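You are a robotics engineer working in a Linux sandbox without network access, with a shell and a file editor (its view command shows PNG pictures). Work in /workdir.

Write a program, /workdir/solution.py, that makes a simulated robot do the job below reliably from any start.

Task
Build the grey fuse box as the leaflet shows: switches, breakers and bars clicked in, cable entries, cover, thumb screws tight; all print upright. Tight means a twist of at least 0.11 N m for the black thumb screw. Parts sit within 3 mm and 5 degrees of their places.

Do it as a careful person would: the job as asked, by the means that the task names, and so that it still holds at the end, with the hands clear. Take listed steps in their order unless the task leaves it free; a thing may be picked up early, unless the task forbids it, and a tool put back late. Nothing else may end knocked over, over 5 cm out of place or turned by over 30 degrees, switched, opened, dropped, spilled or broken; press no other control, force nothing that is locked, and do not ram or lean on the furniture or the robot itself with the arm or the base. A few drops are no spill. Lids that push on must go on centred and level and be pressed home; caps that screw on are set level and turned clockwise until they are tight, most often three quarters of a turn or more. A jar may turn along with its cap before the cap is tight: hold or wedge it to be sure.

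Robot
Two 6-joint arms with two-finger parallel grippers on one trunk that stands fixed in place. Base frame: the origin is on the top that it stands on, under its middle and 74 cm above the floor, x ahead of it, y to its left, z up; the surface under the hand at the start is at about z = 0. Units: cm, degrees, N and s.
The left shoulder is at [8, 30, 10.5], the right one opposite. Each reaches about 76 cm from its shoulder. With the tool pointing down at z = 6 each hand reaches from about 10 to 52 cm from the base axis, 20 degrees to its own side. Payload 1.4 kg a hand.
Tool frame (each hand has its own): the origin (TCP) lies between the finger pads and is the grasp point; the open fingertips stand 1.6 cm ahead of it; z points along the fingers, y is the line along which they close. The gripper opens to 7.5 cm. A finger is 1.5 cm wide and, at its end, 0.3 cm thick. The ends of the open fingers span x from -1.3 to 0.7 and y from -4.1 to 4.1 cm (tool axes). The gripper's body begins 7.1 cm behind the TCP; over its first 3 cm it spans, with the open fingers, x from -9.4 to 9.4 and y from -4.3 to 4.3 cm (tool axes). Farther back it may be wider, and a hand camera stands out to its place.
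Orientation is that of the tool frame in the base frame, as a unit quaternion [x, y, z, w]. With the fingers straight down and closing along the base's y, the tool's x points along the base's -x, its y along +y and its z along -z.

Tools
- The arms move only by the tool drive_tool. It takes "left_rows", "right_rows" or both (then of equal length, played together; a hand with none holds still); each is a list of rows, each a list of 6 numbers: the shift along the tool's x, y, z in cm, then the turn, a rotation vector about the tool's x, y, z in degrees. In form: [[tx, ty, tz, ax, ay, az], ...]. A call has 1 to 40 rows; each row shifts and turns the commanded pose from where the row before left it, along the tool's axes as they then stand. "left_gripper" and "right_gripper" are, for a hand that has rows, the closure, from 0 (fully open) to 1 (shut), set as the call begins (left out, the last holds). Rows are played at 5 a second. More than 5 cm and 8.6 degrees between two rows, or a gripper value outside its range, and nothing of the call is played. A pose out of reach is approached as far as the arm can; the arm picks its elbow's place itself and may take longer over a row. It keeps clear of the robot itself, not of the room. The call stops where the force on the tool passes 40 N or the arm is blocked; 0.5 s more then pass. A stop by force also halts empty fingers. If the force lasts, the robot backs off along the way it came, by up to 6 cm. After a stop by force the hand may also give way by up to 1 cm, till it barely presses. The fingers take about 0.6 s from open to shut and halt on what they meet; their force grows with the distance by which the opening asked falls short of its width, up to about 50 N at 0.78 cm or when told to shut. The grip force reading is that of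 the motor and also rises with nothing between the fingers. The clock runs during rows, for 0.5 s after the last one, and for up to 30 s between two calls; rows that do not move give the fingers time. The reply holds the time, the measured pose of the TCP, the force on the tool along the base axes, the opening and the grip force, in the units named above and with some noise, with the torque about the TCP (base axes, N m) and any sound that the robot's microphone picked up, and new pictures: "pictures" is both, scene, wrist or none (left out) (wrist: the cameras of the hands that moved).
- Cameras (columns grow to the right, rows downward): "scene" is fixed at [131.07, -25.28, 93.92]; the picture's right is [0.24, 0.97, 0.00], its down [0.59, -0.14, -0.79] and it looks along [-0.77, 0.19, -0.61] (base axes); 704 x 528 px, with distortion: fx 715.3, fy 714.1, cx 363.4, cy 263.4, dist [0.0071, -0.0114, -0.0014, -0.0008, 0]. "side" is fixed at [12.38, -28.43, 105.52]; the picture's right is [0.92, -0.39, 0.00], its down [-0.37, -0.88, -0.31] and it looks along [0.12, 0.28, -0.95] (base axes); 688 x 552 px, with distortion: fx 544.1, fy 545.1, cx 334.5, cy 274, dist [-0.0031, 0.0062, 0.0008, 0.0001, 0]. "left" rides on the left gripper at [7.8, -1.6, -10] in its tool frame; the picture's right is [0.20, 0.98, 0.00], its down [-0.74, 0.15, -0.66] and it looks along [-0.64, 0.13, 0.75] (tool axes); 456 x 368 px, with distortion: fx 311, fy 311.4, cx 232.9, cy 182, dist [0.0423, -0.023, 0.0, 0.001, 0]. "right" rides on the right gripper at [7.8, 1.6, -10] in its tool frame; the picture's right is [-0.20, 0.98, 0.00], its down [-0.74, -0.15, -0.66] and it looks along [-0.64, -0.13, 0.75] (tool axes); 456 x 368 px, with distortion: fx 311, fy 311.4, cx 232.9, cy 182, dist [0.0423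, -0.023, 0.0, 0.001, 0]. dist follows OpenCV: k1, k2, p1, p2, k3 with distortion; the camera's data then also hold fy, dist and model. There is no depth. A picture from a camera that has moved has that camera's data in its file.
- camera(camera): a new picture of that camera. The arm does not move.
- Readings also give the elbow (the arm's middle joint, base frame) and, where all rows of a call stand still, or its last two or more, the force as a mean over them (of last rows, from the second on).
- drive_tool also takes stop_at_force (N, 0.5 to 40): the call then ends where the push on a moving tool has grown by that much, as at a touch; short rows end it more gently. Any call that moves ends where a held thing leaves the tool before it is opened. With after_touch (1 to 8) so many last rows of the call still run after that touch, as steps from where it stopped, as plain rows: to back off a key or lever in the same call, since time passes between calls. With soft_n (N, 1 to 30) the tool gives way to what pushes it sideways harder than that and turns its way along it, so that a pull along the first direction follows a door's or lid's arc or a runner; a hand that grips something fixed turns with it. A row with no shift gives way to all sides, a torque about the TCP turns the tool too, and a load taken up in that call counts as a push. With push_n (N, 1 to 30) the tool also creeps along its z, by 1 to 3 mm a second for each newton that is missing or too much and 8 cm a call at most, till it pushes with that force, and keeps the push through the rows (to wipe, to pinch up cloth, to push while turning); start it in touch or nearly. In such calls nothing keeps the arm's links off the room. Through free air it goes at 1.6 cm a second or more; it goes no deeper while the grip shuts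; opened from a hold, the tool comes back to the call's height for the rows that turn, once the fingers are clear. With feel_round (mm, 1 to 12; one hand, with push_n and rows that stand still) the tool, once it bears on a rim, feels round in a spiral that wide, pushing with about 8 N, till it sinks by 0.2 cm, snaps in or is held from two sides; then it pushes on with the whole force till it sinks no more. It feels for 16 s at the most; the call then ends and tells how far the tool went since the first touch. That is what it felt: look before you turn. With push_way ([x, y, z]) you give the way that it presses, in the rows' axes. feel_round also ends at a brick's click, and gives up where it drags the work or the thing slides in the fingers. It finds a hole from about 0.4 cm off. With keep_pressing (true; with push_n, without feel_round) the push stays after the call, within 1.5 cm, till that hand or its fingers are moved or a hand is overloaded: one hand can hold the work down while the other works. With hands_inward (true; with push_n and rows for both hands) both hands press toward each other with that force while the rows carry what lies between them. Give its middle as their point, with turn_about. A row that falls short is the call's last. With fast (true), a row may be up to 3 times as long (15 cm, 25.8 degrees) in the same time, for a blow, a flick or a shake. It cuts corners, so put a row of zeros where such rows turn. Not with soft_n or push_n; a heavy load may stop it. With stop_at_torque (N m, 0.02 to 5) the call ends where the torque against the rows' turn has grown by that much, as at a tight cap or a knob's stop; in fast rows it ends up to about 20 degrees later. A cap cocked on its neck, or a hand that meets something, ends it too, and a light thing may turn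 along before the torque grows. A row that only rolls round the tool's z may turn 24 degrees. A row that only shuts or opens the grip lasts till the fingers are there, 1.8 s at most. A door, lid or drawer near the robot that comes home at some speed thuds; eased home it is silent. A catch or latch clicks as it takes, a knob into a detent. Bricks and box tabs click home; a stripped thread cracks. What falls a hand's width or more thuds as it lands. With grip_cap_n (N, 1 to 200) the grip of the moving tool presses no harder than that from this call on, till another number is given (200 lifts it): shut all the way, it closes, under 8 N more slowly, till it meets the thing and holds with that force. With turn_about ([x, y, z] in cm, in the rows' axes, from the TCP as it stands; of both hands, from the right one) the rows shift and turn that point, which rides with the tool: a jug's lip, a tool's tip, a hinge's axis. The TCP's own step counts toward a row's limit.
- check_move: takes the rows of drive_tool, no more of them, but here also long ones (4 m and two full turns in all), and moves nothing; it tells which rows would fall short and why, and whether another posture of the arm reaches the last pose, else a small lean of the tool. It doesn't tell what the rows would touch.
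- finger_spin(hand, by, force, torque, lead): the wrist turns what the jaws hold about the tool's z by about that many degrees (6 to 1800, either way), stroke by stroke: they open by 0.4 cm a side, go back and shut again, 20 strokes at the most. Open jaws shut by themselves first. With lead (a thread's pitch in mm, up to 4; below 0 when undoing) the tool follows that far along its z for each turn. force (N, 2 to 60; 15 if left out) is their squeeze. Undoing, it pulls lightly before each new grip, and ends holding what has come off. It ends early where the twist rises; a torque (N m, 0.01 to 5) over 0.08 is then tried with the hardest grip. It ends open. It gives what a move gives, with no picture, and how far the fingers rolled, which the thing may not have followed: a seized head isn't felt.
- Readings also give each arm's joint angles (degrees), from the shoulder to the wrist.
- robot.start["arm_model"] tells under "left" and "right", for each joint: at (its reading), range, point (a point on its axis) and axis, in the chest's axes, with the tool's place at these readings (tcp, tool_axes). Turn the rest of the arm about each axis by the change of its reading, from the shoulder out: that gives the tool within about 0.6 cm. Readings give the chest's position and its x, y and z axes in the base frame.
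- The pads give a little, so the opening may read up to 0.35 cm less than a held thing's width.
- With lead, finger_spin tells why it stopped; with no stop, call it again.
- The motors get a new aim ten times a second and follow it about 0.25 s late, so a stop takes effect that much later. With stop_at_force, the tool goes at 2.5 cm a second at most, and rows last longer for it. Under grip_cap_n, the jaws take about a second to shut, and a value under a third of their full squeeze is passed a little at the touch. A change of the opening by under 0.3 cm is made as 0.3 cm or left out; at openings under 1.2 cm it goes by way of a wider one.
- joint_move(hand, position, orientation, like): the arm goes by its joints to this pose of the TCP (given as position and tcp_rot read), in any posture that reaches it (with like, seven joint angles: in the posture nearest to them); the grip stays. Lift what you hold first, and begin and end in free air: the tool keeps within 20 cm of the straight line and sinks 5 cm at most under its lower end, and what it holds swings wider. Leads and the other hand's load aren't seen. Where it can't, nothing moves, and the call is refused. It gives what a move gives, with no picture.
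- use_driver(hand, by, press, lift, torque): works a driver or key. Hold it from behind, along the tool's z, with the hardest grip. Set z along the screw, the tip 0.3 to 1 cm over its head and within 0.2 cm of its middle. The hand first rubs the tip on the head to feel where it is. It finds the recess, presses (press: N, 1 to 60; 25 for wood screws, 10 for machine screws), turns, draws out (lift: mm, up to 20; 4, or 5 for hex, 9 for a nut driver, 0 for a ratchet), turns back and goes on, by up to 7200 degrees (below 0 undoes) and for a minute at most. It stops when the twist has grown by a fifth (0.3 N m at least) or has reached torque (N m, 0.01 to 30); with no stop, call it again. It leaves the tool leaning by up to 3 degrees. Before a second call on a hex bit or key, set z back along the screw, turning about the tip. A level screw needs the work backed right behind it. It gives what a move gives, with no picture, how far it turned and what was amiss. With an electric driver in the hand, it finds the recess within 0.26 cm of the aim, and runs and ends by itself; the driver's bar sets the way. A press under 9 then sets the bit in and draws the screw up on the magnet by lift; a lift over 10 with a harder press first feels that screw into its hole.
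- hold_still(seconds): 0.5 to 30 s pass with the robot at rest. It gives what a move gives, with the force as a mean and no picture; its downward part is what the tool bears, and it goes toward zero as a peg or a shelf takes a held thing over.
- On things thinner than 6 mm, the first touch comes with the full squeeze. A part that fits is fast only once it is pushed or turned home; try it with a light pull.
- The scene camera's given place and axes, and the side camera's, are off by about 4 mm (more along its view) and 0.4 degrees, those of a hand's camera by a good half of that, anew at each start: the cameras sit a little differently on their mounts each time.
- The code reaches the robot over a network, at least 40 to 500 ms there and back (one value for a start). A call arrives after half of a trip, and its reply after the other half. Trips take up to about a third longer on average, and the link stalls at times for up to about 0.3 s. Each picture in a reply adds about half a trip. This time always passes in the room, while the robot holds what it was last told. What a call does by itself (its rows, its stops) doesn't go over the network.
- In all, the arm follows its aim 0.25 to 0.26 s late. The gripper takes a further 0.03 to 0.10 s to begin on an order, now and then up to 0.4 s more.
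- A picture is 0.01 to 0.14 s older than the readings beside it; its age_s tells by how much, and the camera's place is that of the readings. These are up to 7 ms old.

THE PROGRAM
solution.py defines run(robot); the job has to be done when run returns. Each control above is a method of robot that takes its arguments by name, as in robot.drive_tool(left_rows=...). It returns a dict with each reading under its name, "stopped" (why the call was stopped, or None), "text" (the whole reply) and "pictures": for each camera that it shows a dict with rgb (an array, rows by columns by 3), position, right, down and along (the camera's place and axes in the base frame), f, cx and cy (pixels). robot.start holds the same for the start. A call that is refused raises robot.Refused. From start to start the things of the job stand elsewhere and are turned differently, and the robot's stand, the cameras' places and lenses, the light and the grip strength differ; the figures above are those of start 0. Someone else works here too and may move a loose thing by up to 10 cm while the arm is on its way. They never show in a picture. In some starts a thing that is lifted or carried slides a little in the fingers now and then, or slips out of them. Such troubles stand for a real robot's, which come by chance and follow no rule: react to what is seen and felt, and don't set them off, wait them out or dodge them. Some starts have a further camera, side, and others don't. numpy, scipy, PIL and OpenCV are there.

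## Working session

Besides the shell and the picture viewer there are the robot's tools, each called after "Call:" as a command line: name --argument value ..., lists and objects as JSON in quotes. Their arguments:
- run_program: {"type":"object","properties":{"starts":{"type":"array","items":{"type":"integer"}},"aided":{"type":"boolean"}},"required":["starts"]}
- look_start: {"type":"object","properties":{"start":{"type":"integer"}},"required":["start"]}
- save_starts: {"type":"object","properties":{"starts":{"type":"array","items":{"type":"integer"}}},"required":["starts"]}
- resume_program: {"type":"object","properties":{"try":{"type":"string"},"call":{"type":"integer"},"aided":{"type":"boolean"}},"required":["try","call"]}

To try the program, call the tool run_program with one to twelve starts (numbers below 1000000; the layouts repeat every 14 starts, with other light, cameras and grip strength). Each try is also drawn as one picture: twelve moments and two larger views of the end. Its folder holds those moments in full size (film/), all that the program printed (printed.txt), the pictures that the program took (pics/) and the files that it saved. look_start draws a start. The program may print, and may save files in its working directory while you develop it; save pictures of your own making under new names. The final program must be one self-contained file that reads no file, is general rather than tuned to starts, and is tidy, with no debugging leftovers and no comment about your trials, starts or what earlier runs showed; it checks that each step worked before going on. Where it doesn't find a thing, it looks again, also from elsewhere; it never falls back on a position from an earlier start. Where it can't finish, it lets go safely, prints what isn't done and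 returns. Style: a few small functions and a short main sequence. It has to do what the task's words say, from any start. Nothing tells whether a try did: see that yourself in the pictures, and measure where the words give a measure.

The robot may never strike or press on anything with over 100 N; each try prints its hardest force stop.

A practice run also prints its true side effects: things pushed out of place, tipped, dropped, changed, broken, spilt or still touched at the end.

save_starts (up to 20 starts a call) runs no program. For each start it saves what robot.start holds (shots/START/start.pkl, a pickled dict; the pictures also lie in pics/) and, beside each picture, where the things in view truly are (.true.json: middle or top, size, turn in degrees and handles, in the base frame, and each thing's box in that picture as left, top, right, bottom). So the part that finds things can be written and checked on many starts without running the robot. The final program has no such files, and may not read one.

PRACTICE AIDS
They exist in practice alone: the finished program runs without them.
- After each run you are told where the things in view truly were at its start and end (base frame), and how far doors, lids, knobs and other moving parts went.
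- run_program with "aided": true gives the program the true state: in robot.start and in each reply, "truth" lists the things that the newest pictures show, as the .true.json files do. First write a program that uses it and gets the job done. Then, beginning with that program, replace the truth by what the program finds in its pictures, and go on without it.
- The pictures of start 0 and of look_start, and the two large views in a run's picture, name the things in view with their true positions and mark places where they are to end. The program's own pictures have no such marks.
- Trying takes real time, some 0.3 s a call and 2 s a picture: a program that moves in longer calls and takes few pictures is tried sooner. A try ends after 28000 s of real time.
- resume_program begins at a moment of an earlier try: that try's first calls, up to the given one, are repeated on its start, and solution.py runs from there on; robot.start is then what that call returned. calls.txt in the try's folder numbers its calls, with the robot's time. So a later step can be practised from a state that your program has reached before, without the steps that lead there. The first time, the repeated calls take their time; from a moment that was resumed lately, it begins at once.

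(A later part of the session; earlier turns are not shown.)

```bash
cd /workdir; cat src/d_kit.py src/e_room.py src/f_arm.py
```

```text
# ---------------------------------------------------------------- the kit
# Every model has its origin in the middle of its underside; print reads along +x with +y up.

GREY, WHITE, STEEL, BLACK = (190, 188, 180), (235, 230, 215), (225, 225, 225), (45, 45, 45)
BLUE, GREEN, YELLOW, RED, BRASS = (50, 100, 200), (45, 135, 55), (230, 185, 35), (200, 40, 40), (210, 150, 40)
BOARD_TOP = 1.2
POSTS = ((-9.5, -7), (9.5, 7))
SOCKETS = {BLUE: -5.8, GREEN: 2.8}


def box_solids():
    solids = [(slab(11.2, 9.2, 0, 0.4), GREY), (block(-11.5, 11.5, 9.2, 9.5, 0, 3.6), GREY),
              (block(-2.2, 2.2, -9.5, -9.2, 0, 3.6), GREY), (slab(10, 1.75, 1.3, 1.4), STEEL)]
    solids += [(slab(0.7, 0.25, 1.35, 1.41, 2.5 * k), (90, 85, 80)) for k in range(-3, 4)]
    for s, post in zip((-1, 1), POSTS):
        stop = [(s * 8.16, 1.4), (s * 9, 1.4), (s * 9, 3.7), (s * 8.45, 3.7), (s * 8.16, 3.3)]
        solids += [(block(s * 11.5, s * 11.2, -9.2, 9.2, 0, 3.6), GREY), (block(s * 5.8, s * 11.5, -9.5, -9.2, 0, 3.6), GREY),
                   (block(s * 2.2, s * 5.8, -9.5, -9.2, 0, 0.8), GREY), (prism(1, -2, 2, stop), (100, 100, 100)),
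                   (drum(0.8, 0.4, 6, *post), GREY), (drum(0.3, 5.9, 6.01, *post, sides=8), BLACK)]
        for colour, x in SOCKETS.items():
            solids += [(slab(3.85, 0.13, 0.4, 0.86, x, 6.7 + s * 0.93), colour), (slab(0.13, 0.8, 0.4, 0.86, x + s * 3.72, 6.7), colour)]
    return solids


def cover_solids():
    sign = prism(2, 2.6, 2.71, [(-1.45, -8.7), (1.45, -8.7), (0, -6.05)])
    solids = [(slab(4.5, 0.5, 2.7, 4.25, 0, -4.6), WHITE), (sign, (150, 120, 25))]
    for s, post in zip((-1, 1), POSTS):
        solids += [(block(-11.5, 11.5, s * 2.37, s * 9.5, 2.4, 2.7), WHITE), (block(s * 8.2, s * 11.5, -2.37, 2.37, 2.4, 2.7), WHITE),
                   (block(s * 11.2, s * 11.5, -9.5, 9.5, 0, 2.4), WHITE), (block(-11.2, 11.2, s * 9.2, s * 9.5, 0, 2.4), WHITE),
                   (drum(0.35, 2.6, 2.71, *post, sides=8), BLACK)]
    return solids


def module_solids(half, colour):
    solids = [(slab(half, 4.2, 0.7, 5.1), GREY), (slab(half, 2.26, 5.1, 6.95), GREY),
              (slab(half - 0.24, 0.36, 6.95, 7.56, 0, -1.1), colour), (slab(half - 0.1, 1.18, 6.85, 6.96, 0, 0.85), colour)]
    for s in (-1, 1):
        solids.append((prism(0, -half, half, [(s * 4.2, 0), (s * 4.2, 0.7), (s * 1.8, 0.7), (s * 1.8, 0.45), (s * 2.13, 0)]), GREY))
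        solids += [(drum(0.38, 5, 5.11, x, s * 3.3, 8), (150, 150, 145)) for x in ((-0.9, 0.9) if half > 1 else (0,))]
    return solids


def bar_solids(colour):
    return [(np.r_[slab(3.34, 0.54, 0, 0)[::2], slab(3.5, 0.7, 0.24, 1.8)], colour), (slab(3.3, 0.43, 1.8, 2.58), BRASS)]


def entry_solids():
    solids = [(slab(1.74, 0.22, 0, 2.8), BLACK)]
    for s in (-1, 1):
        solids.append((prism(0, -2.2, 2.2, [(s * 0.7, 0), (s * 0.7, 2.8), (s * 0.22, 2.8), (s * 0.22, 0.4), (s * 0.45, 0)]), BLACK))
        solids += [(drum(radius, s * 0.6, s * depth, x, 1.4)[:, [0, 2, 1]], colour) for x in (-1.02, 1.02)
                   for radius, depth, colour in ((0.72, 0.705, (140, 140, 135)), (0.44, 0.71, BLACK))]
    return solids


def screw_solids():
    return [(drum(1.2, 1.9, 3.1), BLACK), (drum(0.68, 1.5, 1.9), BLACK), (drum(0.24, 0, 1.5, sides=8), (140, 140, 135))]


@functools.cache
def hand_shape(width, swell=0.0):
    """The gripper in its tool frame; swell fattens the fingers so that they safely hide their own edges."""
    tip, knuckle, root, slide = (1.6, -0.6, 0, 0.28), (-1.1, -3.17, 0.12, 0.76), (-4.76, -6.2, 0.29, 2.29), (-6.2, -9.4, 0.36, 2.36)
    solids = [(block(-9, 0.6, -6, 6, -8, -6.3), BLACK)]
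    for s, pair in itertools.product((-1, 1), ((tip, knuckle), (knuckle, root), ((-4.76, -9.4, 0.29, 2.29), slide))):
        corners = [(x, s * (width / 2 + y), z + swell) for z, back, inner, outer in pair
                   for x in (0.59 + swell, back - swell) for y in (inner - swell, outer + 2 * swell)]
        solids.append((np.array(corners), BLACK))
    return Shape(solids)


def tilted(axis, *tilts):
    return turn(axis, np.array(tilts))


class Kind:
    """A sort of part.

    models: its solids in each colour; signs: the hues and attitudes to look for; flip: the axis of a half turn that hardly shows;
    twins: how many turns about z leave it the same; faces: closing axis and extent of what the fingers may pinch;
    rests: attitudes to put it down in; way_in: the point from which it is lowered into its seat."""

    def __init__(self, name, count, models, signs=(), flip=None, twins=1, faces=(), rests=(), way_in=3 * Z, spacing=0.3):
        self.name, self.count, self.signs, self.faces, self.rests, self.way_in = name, count, signs, faces, rests, way_in
        self.shapes = {colour: Shape(solids, spacing) for colour, solids in models.items()}
        self.shape = next(iter(self.shapes.values()))
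        middle = pose(place=self.shape.centre)
        self.flips = [pose()] + ([] if flip is None else [middle @ pose(turn(flip, 180)) @ inv(middle)])
        self.twins = pose(turn(Z, np.arange(twins) * 360 / twins))


def module_kind(name, count, half, colours):
    signs = {Hue.PALE: tilted(Y, 90)} | {hue_of(colour).item(): tilted(Y, 0) for colour in colours}
    faces = [(1, slab(half, 2.26, 5.1, 6.95)), (2, slab(half, 1.1, 0.7, 6.96, 0, 0.6))] + [(2, slab(half, 0.9, 0, 5.11, 0, y)) for y in (-3.3, 3.3)]
    return Kind(name, count, {colour: module_solids(half, colour) for colour in colours}, signs, flip=Z,
                faces=faces, rests=tilted(Y, 0, 90, -90), way_in=(1, 0, 3.8))


BOX = Kind("box", 1, {GREY: box_solids()}, spacing=0.4)
COVER = Kind("cover", 1, {WHITE: cover_solids()}, {Hue.PALE: tilted(X, 0)}, flip=Z,
             faces=[(1, slab(1.5, 0.5, 2.7, 4.25, 0, -4.6))], rests=tilted(X, 0), spacing=0.4)
SWITCH = module_kind("switch", 2, 1.75, (RED, BLACK))
BREAKER = module_kind("breaker", 5, 0.85, (BLUE, YELLOW))
BAR = Kind("bar", 2, {colour: bar_solids(colour) for colour in SOCKETS}, dict.fromkeys((Hue.BLUE, Hue.GREEN), tilted(X, 0, 90)), twins=2,
           faces=[(0, slab(3.5, 0.7, 0.24, 1.8)), (1, slab(1.5, 0.7, 0.6, 1.8)), (1, slab(1.5, 0.43, 1.8, 2.58)), (2, slab(1.5, 0.43, 0, 2.58))],
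           rests=tilted(X, 0, 90, -90), way_in=1.5 * Z, spacing=0.25)
ENTRY = Kind("cable entry", 2, {BLACK: entry_solids()}, {Hue.DARK: np.r_[tilted(X, 0, 90), tilted(Y, 20, 90)]}, flip=X, twins=2,
             faces=[(0, slab(2.2, 0.7, 0, 2.8)), (1, slab(1.5, 0.7, 1, 2.8)), (2, slab(1.5, 0.7, 0, 2.8))],
             rests=tilted(X, 0, 90, -90), way_in=3.7 * Z, spacing=0.2)
SCREW = Kind("thumb screw", 2, {BLACK: screw_solids()}, {Hue.DARK: tilted(X, 0, 61, 93, 140, 180)}, twins=12,
             faces=[(0, slab(1.2, 0.4, 1.9, 3.1))], rests=tilted(X, 93), way_in=2.5 * Z, spacing=0.15)
HOLES = ((29.8, -10.7), (35.3, -10.7))
BOARD = Shape([(slab(38, 14, -BOARD_TOP, 0), WOOD), (slab(4.7, 2, 0, 1.8, 32.55, -10.7), WOOD)]
              + [(drum(0.36, 1.7, 1.81, *hole, sides=8), BLACK) for hole in HOLES], 0.6)
STAND = Shape([(drum(radius, 0, height), BLACK) for radius, height in ((5.2, 5), (4.2, 11), (2.5, 60))]
              + [(solid, BLACK) for y in (-30, 30) for solid in (drum(4.3, 0, 16, 6, y), slab(4, 10.3, 0, 1, 6.3, y))], 5)

# ---------------------------------------------------------------- keeping clear

def skin(corners, spacing):
    """Points spread over the surface of a convex solid."""
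    cloud = [corners]
    for a, b, c in corners[ConvexHull(corners).simplices]:
        count = int(2 * max(norm(b - a), norm(c - a)) / spacing) + 1
        u, v = np.triu_indices(count + 1)
        cloud.append(a + np.outer(u, b - a) / count + np.outer(count - v, c - a) / count)
    cloud = np.concatenate(cloud)
    return np.r_[corners, cloud[np.unique(np.round(cloud / spacing), axis=0, return_index=True)[1]]]


@functools.cache
def hand_cloud(side, width, spacing=1.0):
    """Surface points of a gripper and its camera; the bulky parts carry a margin."""
    eye = -1.6 if side == "left" else 1.6
    fingers = [skin(corners, spacing * (0.3 if corners[:, 2].max() > 1 else 0.6)) for corners, _ in hand_shape(width).solids[1:]]
    bulk = (block(-9.6, 1, -4.7, 4.7, -10, -6.2), drum(3.4, -20, -10, -4.4), slab(2.5, 2.3, -13.5, -8.3, 8, eye), block(-3, 7, -2, 2, -14, -11))
    return np.concatenate(fingers + [skin(corners, spacing) for corners in bulk])


NO_LOAD = np.zeros((0, 3))
WRIST_CLOUD = np.r_[skin(drum(3.6, -10.5, 3.5)[:, ::-1], 1.5), skin(slab(4, 4.5, -11, 0), 2.0)]


def arm_cloud(arm, q, width, load=NO_LOAD):
    """Surface points of the wrist, the hand and its load, for one or many sets of joint angles."""
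    _, wrist, tool = links(arm.shoulder, q)
    cloud = np.r_[hand_cloud(arm.side, width), load]
    return np.concatenate([carry(tool, cloud), carry(wrist, WRIST_CLOUD)], -2)


def folds_up(arm, q):
    """Whether the hand or its camera comes near the arm's own links."""
    elbow, wrist, tool = links(arm.shoulder, q)
    points = carry(tool, np.array([[8, 0, -11], [0, 0, 0], [-8, 0, -7], [0, 5, -6], [0, -5, -6]]))
    near = False
    for start, end, keep in ((arm.shoulder, elbow, 7.0), (elbow, carry(wrist, -WRIST * Z), 6.0)):
        way, away = (end - start)[..., None, :], points - start[..., None, :]
        share = np.clip((away * way).sum(-1) / norm(way) ** 2, 0, 1)
        near = near | (norm(away - share[..., None] * way).min(-1) < keep)
    return near


class Relief:
    """A height map of the bench with the given (shape, pose) items on it."""
    CELL, CORNER, SIZE = 0.2, np.array([-20, -70]), np.array([500, 700])
    MARGINS = (0.1, 0.2, 0.4, 0.6, 1.0, 2.0)

    def __init__(self, items, height=0):
        self.height = np.zeros(self.SIZE, np.float32) + height
        for shape, place in items:
            cells, tops = self.stamp(shape, place.round(3).tobytes())
            self.height[cells] = np.maximum(self.height[cells], tops)
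        discs = [cv2.getStructuringElement(cv2.MORPH_ELLIPSE, (2 * int(margin / self.CELL + 0.01) + 1,) * 2) for margin in self.MARGINS]
        self.layers = np.array([cv2.dilate(self.height, disc).ravel() + np.float32(margin) for margin, disc in zip(self.MARGINS, discs)])

    @classmethod
    @functools.lru_cache(60)
    def stamp(cls, shape, place):
        place = np.frombuffer(place).reshape(4, 4)
        cells = cls.cells(carry(place, shape.corners))
        window = tuple(slice(low, high + 1) for low, high in zip(cells.min(0), cells.max(0)))
        spots = (np.moveaxis(np.mgrid[window], 0, -1) + 0.5) * cls.CELL + cls.CORNER
        tops = [99 - cast([(shape, place)], np.c_[row, np.full(len(row), 99)], np.tile(-Z, (len(row), 1)))[0] for row in spots]
        return window, np.float32(tops)

    @classmethod
    def cells(cls, points):
        return np.clip(((points[..., :2] - cls.CORNER) / cls.CELL).astype(int), 0, cls.SIZE - 1)

    def under(self, points):
        cells = self.cells(points)
        return self.height[cells[..., 0], cells[..., 1]]

    def room(self, clouds):
        """The widest of the margins that each cloud of points keeps; 0 where it touches."""
        cells = self.cells(clouds)
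        index = cells[..., 0] * self.SIZE[1] + cells[..., 1]
        return np.r_[0, self.MARGINS][(self.layers.take(index, 1) < np.float32(clouds[..., 2])).all(-1).sum(0)]


def posture(arm, tool):
    """Joint angles for a tool pose; where the wrist cannot bend so far, the hand leans outward about its tip."""
    axis = np.cross(tool[:3, 3] - arm.shoulder, Z)
    q = joints(arm.shoulder, pose(turn(axis / norm(axis), np.arange(0, 60, 1.5)) @ tool[:3, :3], tool[:3, 3]))
    spare = slack(q - arm.offsets)
    return np.clip(q[np.minimum(spare, 2).argmax()], JOINT_MIN + arm.offsets, JOINT_MAX + arm.offsets)


def raised(arm, q, height):
    return posture(arm, shift(z=height) @ forward(arm.shoulder, q))


def sweep(arm, start, goal, step=4.0):
    """Postures from start (left out) to goal, each a row's length from the one before."""
    move = twist(inv(forward(arm.shoulder, np.linspace(start, goal, 9)[:-1])) @ forward(arm.shoulder, np.linspace(start, goal, 9)[1:]))
    count = int(8 * max(norm(move[:, :3]).max() / step, norm(move[:, 3:]).max() / 8.2)) + 1
    return np.linspace(start, goal, count + 1)[1:]


def route(arm, start, goal, relief, width, load):
    """A way between two postures that rises just enough to pass over everything."""
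    def room(path):
        return (relief.room(arm_cloud(arm, path, width, load)) * ~folds_up(arm, path)).min()

    def ladder(q):
        rungs = [(0, q, 2.0)]
        for height in (2, 4, 6, 9, 12, 16):
            rungs.append((height, raised(arm, q, height), min(rungs[-1][2], room(raised(arm, q, height)[None]))))
        return rungs

    best = -np.inf, None
    for up, down in sorted(itertools.product(ladder(start), ladder(goal)), key=lambda pair: pair[0][0] + pair[1][0]):
        free = room(np.r_[[up[1]], sweep(arm, up[1], down[1], 2.0)])
        merit = free - 3 * (min(up[2], down[2]) == 0)
        if merit > best[0]:
            best = merit, up, down
        if merit >= 2:
            break
    merit, up, down = best
    if merit <= 0:
        raise Trouble("no clear way for the arm")
    legs = [(start, up[1], 2.5)] * (up[0] > 0) + [(up[1], down[1], 4.0)] + [(down[1], goal, 2.5)] * (down[0] > 0)
    return np.concatenate([sweep(arm, *leg) for leg in legs])


def viewpoints(arm, target, distance, relief, earlier=()):
    """Clear postures from which the hand camera shows a point above the fingers: steeply, and unlike earlier views."""
    heading = np.degrees(np.arctan2(*(target - arm.shoulder)[1::-1]))
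    choices = itertools.product(range(-135, 136, 15), range(-30, 61, 6), (-30, -15, 0, 15, 30), (0.85, 1, 1.2), (-0.3, 0, 0.3))
    spin, lean, roll, scale, aside = np.array(list(choices)).T
    axes = turn(Z, heading) @ turn(X, roll) @ turn(Y, 180 - lean) @ turn(Z, spin)
    ray = (axes @ arm.mount[:3, :3] @ (np.outer(aside, X) + (0, -0.25, 1))[..., None])[..., 0]
    ray /= norm(ray)[:, None]
    q = joints(arm.shoulder, pose(axes, target - axes @ arm.mount[:3, 3] - distance * scale[:, None] * ray))
    cost = np.degrees(np.arccos(-ray[:, 2])) + 0.15 * np.abs(q - arm.q).max(1) + 0.1 * np.abs(roll) + 60 * (np.abs(scale - 1) + np.abs(aside))
    for view in earlier:
        cost += 3 * np.maximum(0, 35 - np.degrees(np.arccos(np.minimum(ray @ (target - view.eye) / norm(target - view.eye), 1))))
    usable = (slack(q - arm.offsets) > 4) & ~folds_up(arm, q)
    for index in np.argsort(cost):
        if usable[index] and relief.room(arm_cloud(arm, q[index], arm.width)) >= 2:
            yield q[index]

# ---------------------------------------------------------------- arms

def between(start, goal, step=3.0, sweep=7.0):
    """Poses on the straight way from start (left out) to goal."""
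    way, swing = goal[:3, 3] - start[:3, 3], angles(goal[:3, :3] @ start[:3, :3].T)
    count = int(max(norm(way) / step, norm(swing) / sweep)) + 1
    share = np.arange(1, count + 1) / count
    return pose(turn(swing, share) @ start[:3, :3], start[:3, 3] + share[:, None] * way)


class Arm:
    """One arm with its gripper and camera. Its poses are true ones: the readings, corrected by calibration."""

    def __init__(self, robot, side):
        self.robot, self.side = robot, side
        self.offsets, self.shoulder, self.snapped = np.zeros(6), SHOULDER[side], False
        self.take(robot.start)
        self.first = self.reading
        picture = robot.start["pictures"][side]
        axes = Rotation.from_matrix(np.transpose([picture[key] for key in ("right", "down", "along")])).as_matrix()
        self.mount = inv(self.read) @ pose(axes, picture["position"])
        view = View(picture, self)
        view.hand = hand_shape(self.width), self.read
        (fingers,), _ = fit([view], view.hand, [], (0.3,) * 3 + (0.1,) * 3, (30, 20, 12, 8, 5, 3, 2))
        self.mount = inv(fingers) @ view.camera

    def take(self, reply):
        self.reply, self.snapped = reply, self.snapped or "snap" in reply["text"]
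        self.read = pose(Rotation.from_quat(reply[self.side + "_tcp_rot"]).as_matrix(), reply[self.side + "_position"])
        self.reading = joints(SHOULDER[self.side], self.read)
        self.width = round(reply[self.side + "_gripper_width"], 1)
        self.force = np.array(reply[self.side + "_ft_force"])

    def adjust(self, errors):
        """Takes on six joint offsets, and the shift of the tool from its reading at the start."""
        self.offsets = errors[:6]
        swing = forward(np.zeros(3), self.first + self.offsets) - forward(np.zeros(3), self.first)
        self.shoulder = SHOULDER[self.side] + errors[6:] - swing[:3, 3]

    @property
    def q(self):
        return self.reading + self.offsets

    @property
    def tool(self):
        return forward(self.shoulder, self.q)

    def play(self, path, opening=None, rest=0, **options):
        """Moves the tool through a list of poses, starting from where it is."""
        aims = [self.read] + [forward(SHOULDER[self.side], joints(self.shoulder, at) - self.offsets) for at in path]
        rows = [twist(inv(a) @ b).tolist() for a, b in zip(aims, aims[1:])] + [[0.0] * 6] * rest
        if opening is not None:
            options[self.side + "_gripper"] = float(np.clip(1 - opening / OPENING, 0, 1))
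        for first in range(0, len(rows), 40):
            self.take(self.robot.drive_tool(**{self.side + "_rows": rows[first:first + 40]}, **options))
            if "left the tool" in self.reply["text"]:
                raise Trouble("a part slipped from the fingers")
            if self.reply["stopped"]:
                break
        return self.reply

    def line(self, goal, step=3.0, **options):
        return self.play(between(self.tool, goal, step), **options)

    def steer(self, goal, within=0.12, give=1.1):
        """Goes to a pose in short steps, each from where the tool has got to; tells whether the way was free.

        Where the joints fall ever farther behind, something is in the way, and the arm eases off."""
        goal, strain = forward(self.shoulder, posture(self, goal)), np.zeros(6)
        for _ in range(len(between(self.tool, goal, 0.8)) + 3):
            aim = between(self.tool, goal, 0.8)[0]
            self.play([aim])
            strain += joints(self.shoulder, aim) - self.q
            eased, miss = forward(self.shoulder, self.q - strain), twist(inv(goal) @ self.tool)
            if norm(miss[:3]) < within and norm(miss[3:]) < 8 * within:
                break
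            if norm((eased - self.tool)[:3, 3]) > give:
                self.line(eased)
                return False
        return True

    def feel(self, width):
        """Bears down lightly and feels round for an opening, then eases off."""
        self.play([], rest=2, push_n=9, feel_round=10 * width, push_way=(-self.read[2, :3]).tolist())

    def push(self, point, force):
        """Presses straight down at a point, then eases off. Each joint is strained by its own share, so the hand does not tilt."""
        levers = (carry(forward(self.shoulder, self.q + 0.01 * np.eye(6)), carry(inv(self.tool), point)) - point) / np.radians(0.01)
        strain = np.linspace(0, 1.6 * force + 6, 16)[1:, None] * (levers @ -Z) / STIFFNESS
        return self.play(forward(self.shoulder, self.offsets + np.clip(self.reading + strain, JOINT_MIN, JOINT_MAX)), stop_at_force=force)

    def grip(self, opening, **options):
        return self.play([], opening, rest=3, **options)

    def travel(self, goal, relief, load=NO_LOAD, opening=None):
        width = self.width if opening is None else round(opening, 1)
        stopped = self.play(forward(self.shoulder, route(self, self.q, goal, relief, width, load)), opening)["stopped"]
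        if stopped:
            raise Trouble(f"the {self.side} arm was stopped: {stopped}")

    def look(self):
        return View(self.robot.camera(camera=self.side)["pictures"][self.side], self)
```

```bash
cd /workdir; cat src/g_bench.py src/h_plan.py
```

```text
# ---------------------------------------------------------------- what lies on the bench

class Part:
    def __init__(self, kind, colour, place, score=0.0):
        self.kind, self.colour, self.pose, self.score, self.seated = kind, colour, place, score, False

    @property
    def item(self):
        return self.kind.shapes[self.colour], self.pose

    @property
    def centre(self):
        return carry(self.pose, self.kind.shape.centre)


def identify(views, kind, place, others, spread=(1.5, 1.5, 0.35, 6, 6, 10)):
    """Fits a part from a first guess, and picks the colour and the way round that suit the pictures best."""
    first = np.clip((0.1 * kind.shape.radius + 0.4 * len(views) - 0.2) * views[-1].focal[0] / views[-1].depth(place[:3, 3]), 5, 16).round()
    places, edges = fit(views, (kind.shape, place), others, spread, (first, 0.5 * first + 2, 4, 3, 2))
    choices = [Part(kind, next(iter(kind.shapes)), places[-1])]
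    for flip in kind.flips * (edges > 0.3):
        agreement, colour = max((hue_agreement(views, shape, places @ flip, others), colour) for colour, shape in kind.shapes.items())
        fitted, edges = fit(views, (kind.shapes[colour], places[-1] @ flip), others, spread, (6, 4, 2))
        choices.append(Part(kind, colour, fitted[-1], edges * agreement))
    return max(choices, key=lambda part: part.score)


def patches(evidence, size, least):
    """Pixels amid the patches of about this radius, the densest first."""
    density = cv2.blur(cv2.blur(np.float32(evidence > 0), (int(size) + 1,) * 2), (int(size / 2) + 1,) * 2)
    while density.max() > least:
        pixel = np.array(cv2.minMaxLoc(density)[3])
        cv2.circle(density, pixel, int(1.3 * size), 0, -1)
        yield pixel


def silhouette_matches(view, evidence, pixel, solids, places):
    """How well the solids cover a patch and no more in each of many poses, with the best shift in pixels for each."""
    outlines = [view.pixels(carry(places, corners)) - pixel for corners in solids]
    zoom = 14 / max(np.abs(spots).max() for spots in outlines)
    window = cv2.warpAffine(evidence, np.c_[3 * zoom * np.eye(2), 76 - 3 * zoom * pixel], (153, 153))
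    windows = np.lib.stride_tricks.sliding_window_view(cv2.resize(window, (51, 51), interpolation=cv2.INTER_AREA), (33, 33))
    kernels = []
    for index in range(len(places)):
        mask = painted([49 + 3 * zoom * spots[index] for spots in outlines], (99, 99)).astype(np.float32)
        ring = cv2.dilate(mask, np.ones((11, 11))) - mask
        kernels.append(cv2.resize(6 * mask / mask.sum() - 3 * ring / ring.sum(), (33, 33), interpolation=cv2.INTER_AREA))
    scores = np.reshape(kernels, (len(places), -1)) @ windows.reshape(19 * 19, -1).T
    return scores.max(1), (np.transpose(divmod(scores.argmax(1), 19))[:, ::-1] - 9) / zoom


def guesses(view, kind, hue, known, ground):
    """For each patch of one hue: how well a part of this kind would explain it, and the likeliest poses."""
    solids = next(found for shape in kind.shapes.values() if (found := [c for c, colour in shape.solids if hue_of(colour) == hue]))
    mark = (np.concatenate(solids).min(0) + np.concatenate(solids).max(0)) / 2
    radius = norm(np.concatenate(solids) - mark).max()
    evidence = np.float32(np.where(view.hue == hue, 1, -1) * (1 - cv2.dilate(view.silhouette(known + [view.hand]), np.ones((5, 5)))))
    attitudes = (turn(Z, np.arange(0, 360, 10 if radius < 9 else 5))[:, None] @ kind.signs[hue]).reshape(-1, 3, 3)
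    above = -carry(pose(attitudes), kind.shape.corners - mark)[..., 2].min(1, keepdims=True)

    def placed(pixels):
        spots = view.at_height(pixels, above + BOARD_TOP)
        return pose(attitudes, view.at_height(pixels, above + ground(spots)[:, None])) @ pose(place=-mark)

    least_density, least_match = (0.04, -0.15) if hue > Hue.DARK else (0.12, 0.3)
    for pixel in patches(evidence, radius * view.focal[0] / max(view.eye[2] - 4, 8), least_density):
        spot = view.at_height(pixel, 3)
        if (np.abs(spot[:2] - (31, 2)) < (28, 45)).all() and norm(spot - view.eye) < 42:
            scores, shifts = silhouette_matches(view, evidence, pixel, solids, placed(pixel))
            if scores.max() > least_match:
                pixel = pixel + shifts[scores.argmax()]
                scores, shifts = silhouette_matches(view, evidence, pixel, solids, placed(pixel))
                places, best = placed(pixel + shifts), []
                for index in np.argsort(-scores)[:40]:
                    if all(norm(angles(attitudes[index] @ attitudes[other].T)) > 25 for other in best):
                        best.append(index)
                yield scores.max(), places[best[:5]]


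def box_guesses(view):
    """Poses of the box that would explain a blue and a green patch as its two sockets."""
    def middles(mask):
        outlines, _ = cv2.findContours(cv2.dilate(np.uint8(mask), np.ones((3, 3))), cv2.RETR_EXTERNAL, cv2.CHAIN_APPROX_SIMPLE)
        frames = [cv2.minAreaRect(np.float32(view.at_height(spots[:, 0], 2)[:, :2])) for spots in outlines]
        return [np.r_[middle, BOARD_TOP] for middle, size, _ in frames if 4 < max(size) < 10]

    for blue, green in itertools.product(middles(view.tone[..., 1] < -0.15), middles((view.tone[..., 2] > 0.22) & (view.tone[..., 1] < 0.4))):
        if abs(norm(green - blue) - (SOCKETS[GREEN] - SOCKETS[BLUE])) < 2:
            yaw = np.degrees(np.arctan2(*(green - blue)[1::-1]))
            yield pose(turn(Z, yaw), (blue + green) / 2) @ shift(-np.mean(list(SOCKETS.values())), -6.7)


def solve_offsets(arms, sightings):
    """Sets the joint offsets that make the sightings of the box agree best; gives the box's pose."""
    seen = {arm: [(view.reading, inv(view.tool) @ place) for view, place in sightings if view.arm is arm] for arm in arms}
    if not all(seen.values()):
        raise Trouble("the fuse box is not in sight")

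    def misses(x):
        out = []
        for arm, errors in zip(arms, x[3:].reshape(-1, 9)):
            arm.adjust(errors)
            readings, places = map(np.array, zip(*seen[arm]))
            error = twist(inv(box(x)) @ forward(arm.shoulder, readings + arm.offsets) @ places)
            out += [(error / np.repeat((0.12, 0.25), 3)).ravel(), errors / np.repeat((0.6, 3, 0.25), 3)]
        return np.concatenate(out)

    def box(x):
        return pose(turn(Z, x[2]), (x[0], x[1], BOARD_TOP))

    best = max(sightings, key=lambda pair: pair[0].shows((BOX.shape, pair[1])))[1]
    x = least_squares(misses, np.r_[best[:2, 3], angles(best[:3, :3])[2], np.zeros(18)], loss="soft_l1").x
    misses(x)
    return box(x)


def calibrate(arms, views):
    """Finds the box and calibrates the arms on all the views that show it."""
    def sightings(starts, spread):
        fits = [(view, identify([view], BOX, place, [], spread)) for view, place in starts if view.shows((BOX.shape, place)) > 0.3]
        return [(view, part.pose) for view, part in fits if part.score > 0.42]

    starts = [(view, place) for view in views for place in box_guesses(view)]
    for spread in ((3, 3, 3, 6, 6, 6), (1, 1, 1, 2, 2, 2)):
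        box = solve_offsets(arms, sightings(starts, spread))
        for view in views:
            view.aim()
        starts = [(view, box) for view in views]
    return box


def far_wall(views, box):
    """Heights for what stands behind the board, such as the leaflet: it is wherever no bare wood was seen."""
    spots = np.dstack([np.moveaxis(np.indices(Relief.SIZE), 0, -1) * Relief.CELL + Relief.CORNER, np.zeros(Relief.SIZE)])
    free = (carry(inv(box), spots)[..., 1] < 14) | (np.abs(spots[..., 1]) > 38)
    for view in views:
        wood = cv2.erode(np.uint8((view.hue == Hue.WOOD) & (view.fingers == 0)), np.ones((7, 7)))
        free |= cv2.remap(wood, np.float32(view.pixels(spots)), None, cv2.INTER_NEAREST) > 0
    wall = cv2.morphologyEx(np.uint8(~free), cv2.MORPH_OPEN, cv2.getStructuringElement(cv2.MORPH_ELLIPSE, (45, 45)))
    return np.minimum(4 * Relief.CELL * cv2.distanceTransform(wall, cv2.DIST_L2, 3), 27)


class Bench:
    """The box on its board, and the parts as they were last seen."""

    def __init__(self, box, views):
        self.box, self.parts = Part(BOX, GREY, box), []
        self.ground = Relief([(BOARD, box)])
        self.surroundings = np.maximum(self.ground.height, far_wall(views, box))

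    def relief(self, without=None):
        return Relief(self.items(without), self.surroundings)

    def items(self, without=None):
        return [(STAND, pose()), self.box.item] + [part.item for part in self.parts if part is not without]

    def missing(self, kind):
        return kind.count - sum(part.kind is kind for part in self.parts)

    def has_room(self, kind, place):
        """Whether a part of this kind is missing, and would not lie inside another here."""
        core = carry(place, (kind.shape.points[::5] + kind.shape.centre) / 2)
        return self.missing(kind) > 0 and all((shape.distance(carry(inv(at), core)) < 0).mean() < 0.1 for shape, at in self.items())

    def confirm(self, views, view, kind, places):
        """The best of some guesses at a part, judged in the view they come from and in the best other one."""
        others = self.items()
        tries = sorted((identify([view], kind, place, others) for place in places), key=lambda part: -part.score)
        best, good = tries[0], [part.pose for part in tries if part.score > max(0.3, 0.7 * tries[0].score)]
        best.score *= 0.75 * min(1, view.shows(best.item) + 0.2)
        witness = max((other for other in views if other is not view), default=None, key=lambda other: other.shows(best.item) - norm(other.eye - best.centre) / 60)
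        if witness and witness.shows(best.item) + view.shows(best.item) > 1.2:
            best = max([best] + [identify([witness, view], kind, place, others) for place in good], key=lambda part: part.score)
        return best

    def search(self, views):
        """Adds the missing parts that the views show: clear cases at once, doubtful ones at the end."""
        doubtful = []
        for hue, *kinds in SIGNS:
            leads = [(match, view, kind, places) for kind in kinds if self.missing(kind) for view in views
                     for match, places in guesses(view, kind, hue, self.items(), self.ground.under)]
            for m, view, kind, places in sorted(leads, key=lambda lead: -lead[0])[:30]:
                if self.has_room(kind, places[0]):
                    part = self.confirm(views, view, kind, places)
                    DEBUG.append((view, part, m))
                    if part.score > 0.55 and self.has_room(kind, part.pose):
                        self.parts.append(part)
                    elif part.score > 0.3:
                        doubtful.append(part)
        for part in sorted(doubtful, key=lambda part: -part.score):
            if self.has_room(part.kind, part.pose):
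                self.parts.append(part)

DEBUG = []
SIGNS = ((Hue.PALE, COVER), (Hue.RED, SWITCH), (Hue.YELLOW, BREAKER), (Hue.BLUE, BREAKER), (Hue.DARK, SWITCH), (Hue.PALE, SWITCH, BREAKER),
         (Hue.GREEN, BAR), (Hue.BLUE, BAR), (Hue.DARK, ENTRY, SCREW))

# ---------------------------------------------------------------- planning grips

PAD = np.array([(x, 0, z) for z in np.arange(1.5, -0.6, -0.2) for x in np.arange(0.5, -1.3, -0.2) if x > z - 2.2])
BACK_OFF = 4.5


@functools.cache
def grips(kind):
    """The ways to pinch a part: tool poses in its frame, their widths, and how poor a hold each is."""
    found = []
    for axis, face in kind.faces:
        middle, size, flat = face.mean(0), np.ptp(face, axis=0), np.arange(3) != axis
        fingers = np.concatenate([skin(corners, 0.3) for corners, _ in hand_shape(size[axis] + 0.3).solids[1:]])
        fingers = fingers[fingers[:, 2] > -3]
        for spin, roll in itertools.product(range(0, 360, 10), (0, 180)):
            square = pose(np.roll(np.eye(3), axis - 1, 0) @ turn(Y, spin) @ turn(Z, roll), middle)
            for aside, back in itertools.product((-0.3, 0.1, 0.5), (0.2, 0.7, 1.2)):
                frame = square @ shift(aside, 0, -back)
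                pad = (carry(frame, PAD) - middle)[:, flat]
                pad = pad[(np.abs(pad) < size[flat] / 2).all(1)]
                if len(pad) >= 12 and kind.shape.distance(carry(frame, fingers)).min() > 0.1:
                    found.append((frame, size[axis], 25 / len(pad) + 0.5 * norm(pad.mean(0))))
    return tuple(map(np.array, zip(*found)))


def resting(kind, attitudes, spots):
    """Poses in which a part stands on the ground with its middle over the spots."""
    corners = carry(pose(attitudes), kind.shape.corners - kind.shape.centre)
    return pose(attitudes, spots - corners[..., 2].min(-1)[..., None] * Z) @ pose(place=-kind.shape.centre)


def parks(bench, relief, kind):
    """Poses in which a part can be put down on level, free ground."""
    x, y = np.indices(Relief.SIZE) * Relief.CELL + Relief.CORNER[:, None, None]
    free = (relief.height < bench.ground.height + 0.1) & (x > 11) & (x < 52) & (np.abs(y - bench.box.pose[1, 3]) < 37)
    space = Relief.CELL * sum(cv2.distanceTransform(np.uint8(free & (np.abs(relief.height - level) < 0.1)), cv2.DIST_L2, 5) for level in (0, BOARD_TOP))
    attitudes = (turn(Z, np.arange(0, 360, 30 if len(kind.twins) != 2 else 20))[:, None] @ kind.rests).reshape(-1, 3, 3)
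    attitudes = attitudes[:len(attitudes) // 2] if len(kind.twins) == 2 else attitudes
    places, unused = [], np.minimum(space, kind.shape.radius + 2) - norm(np.dstack([x - 30, y])) / 50
    while unused.max() > 2:
        cell = np.unravel_index(unused.argmax(), Relief.SIZE)
        unused[norm(np.dstack([x - x[cell], y - y[cell]])) < 7] = 0
        poses = resting(kind, attitudes, np.array([x[cell], y[cell], relief.height[cell]]))
        cells = Relief.cells(carry(poses, kind.shape.points[::3]))
        places += list(poses[space[cells[..., 0], cells[..., 1]].min(1) > 1])
    return places


def holds(arm, relief, tools, widths, lift):
    """Which of some tool poses an arm could take, how awkward each is, and a first idea of the play it has."""
    chosen = np.flatnonzero((tools[:, 2, 2] < -0.4) & (np.abs(tools[:, 2, 1]) < 0.45))
    tools = tools[chosen]
    q = joints(arm.shoulder, np.array([tools, tools @ shift(z=-1.5), pose(place=lift) @ tools]))
    spare = slack(q - arm.offsets).min(0) * ~folds_up(arm, q[0]) - 2
    chosen, tools, spare = chosen[spare > 0], tools[spare > 0], spare[spare > 0]
    play = np.zeros(len(chosen))
    for width in np.unique(widths[chosen]):
        play[widths[chosen] == width] = relief.room(carry(tools[widths[chosen] == width], hand_cloud(arm.side, round(width + 0.5, 1), 9)))
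    cost = 6 / (spare + 2) + 3 * (1 + tools[:, 2, 2]) + 3 * np.abs(tools[:, 2, 1])
    return chosen[play > 0], cost[play > 0], np.minimum(play[play > 0], 0.4)


def finger_room(arm, relief, item, tool, width):
    """The play that the hand has on its way to a grip and in it, and the opening that gives the most."""
    q = np.array([posture(arm, tool @ shift(z=-back)) for back in (0, 2, BACK_OFF)])

    def play(opening):
        clouds = arm_cloud(arm, q, opening)
        return min(relief.room(clouds).min(), 2 * item[0].distance(carry(inv(item[1]), clouds[0])).min(), (opening - width) / 2)

    best, opening = max((play(opening), opening) for opening in np.minimum(width + np.array([0.5, 1.2, 2.2]), OPENING).round(1))
    return max(0, min(best, relief.room(arm_cloud(arm, q[0], round(width - 0.2, 1))))), opening


def plan(bench, arms, part, seats, holder=None):
    """The cheapest chain of grips that takes a part to a seat, by way of places to put it down.

    Places and grips are the nodes of a graph, whose links are checked closely only once they lie on the best path.
    The first grip may be askew: the part then rights itself between the closing fingers."""
    kind, relief = part.kind, bench.relief(part)
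    frames, widths, poorness = grips(kind)
    starts = [(place, skew) for place in part.pose @ kind.twins for skew in range(-30, 31, 10) if not holder]
    if holder:
        frames, widths, poorness = np.r_[frames, [inv(part.pose) @ holder.tool]], np.r_[widths, holder.width + 0.2], np.r_[poorness, 1]
    places, links = [(seat, 0) for seat in seats] + starts + [(park, 0) for park in parks(bench, relief, kind)], []

    def tools(at, grip=slice(None)):
        return places[at][0] @ frames[grip] @ (pose(turn(X, places[at][1]), Z) @ shift(z=-1))

    for (at, (place, skew)), (side, arm) in itertools.product(enumerate(places), enumerate(arms)):
        chosen, cost, play = holds(arm, relief, tools(at), widths, place[:3, :3] @ kind.way_in if at < len(seats) else Z)
        links.append([at + 0 * chosen, len(places) + side * len(frames) + chosen, cost + poorness[chosen] + (skew / 8) ** 2, play])
    at, node, cost, play = map(np.concatenate, zip(*links))
    sources = [len(places) + (arms.index(holder) + 1) * len(frames) - 1] if holder else len(seats) + np.arange(len(starts))
    checked = {}
    while True:
        weights = 1 + (cost + 0.3 / (play + 1e-9)) * np.where(at < len(seats), 2, 1)
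        graph = coo_matrix((weights, (at, node)), (len(places) + len(arms) * len(frames),) * 2)
        total, onward, _ = csgraph.dijkstra(graph, False, range(len(seats)), True, limit=1e3, min_only=True)
        path = [min(sources, key=total.__getitem__)]
        if total[path[0]] == np.inf:
            raise Trouble(f"no way to take the {kind.name} to its place")
        while path[-1] >= len(seats):
            path.append(onward[path[-1]])
        chain = [np.flatnonzero((at == min(ends)) & (node == max(ends)))[0] for ends in zip(path, path[1:])]
        if checked.keys() >= set(chain):
            DEBUG.append((len(places), len(at), len(checked), total[path[0]]))
            return [checked[link] for link in chain]
        for link in set(chain) - checked.keys():
            side, grip = divmod(node[link] - len(places), len(frames))
            hold = checked[link] = SimpleNamespace(arm=arms[side], place=places[at[link]][0], tool=tools(at[link], grip), grip=frames[grip],
                                                   width=widths[grip], seat=at[link] < len(seats), skew=places[at[link]][1])
            play[link], hold.opening = finger_room(hold.arm, relief, (kind.shape, hold.place), hold.tool, hold.width)
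            hold.play = play[link]
```

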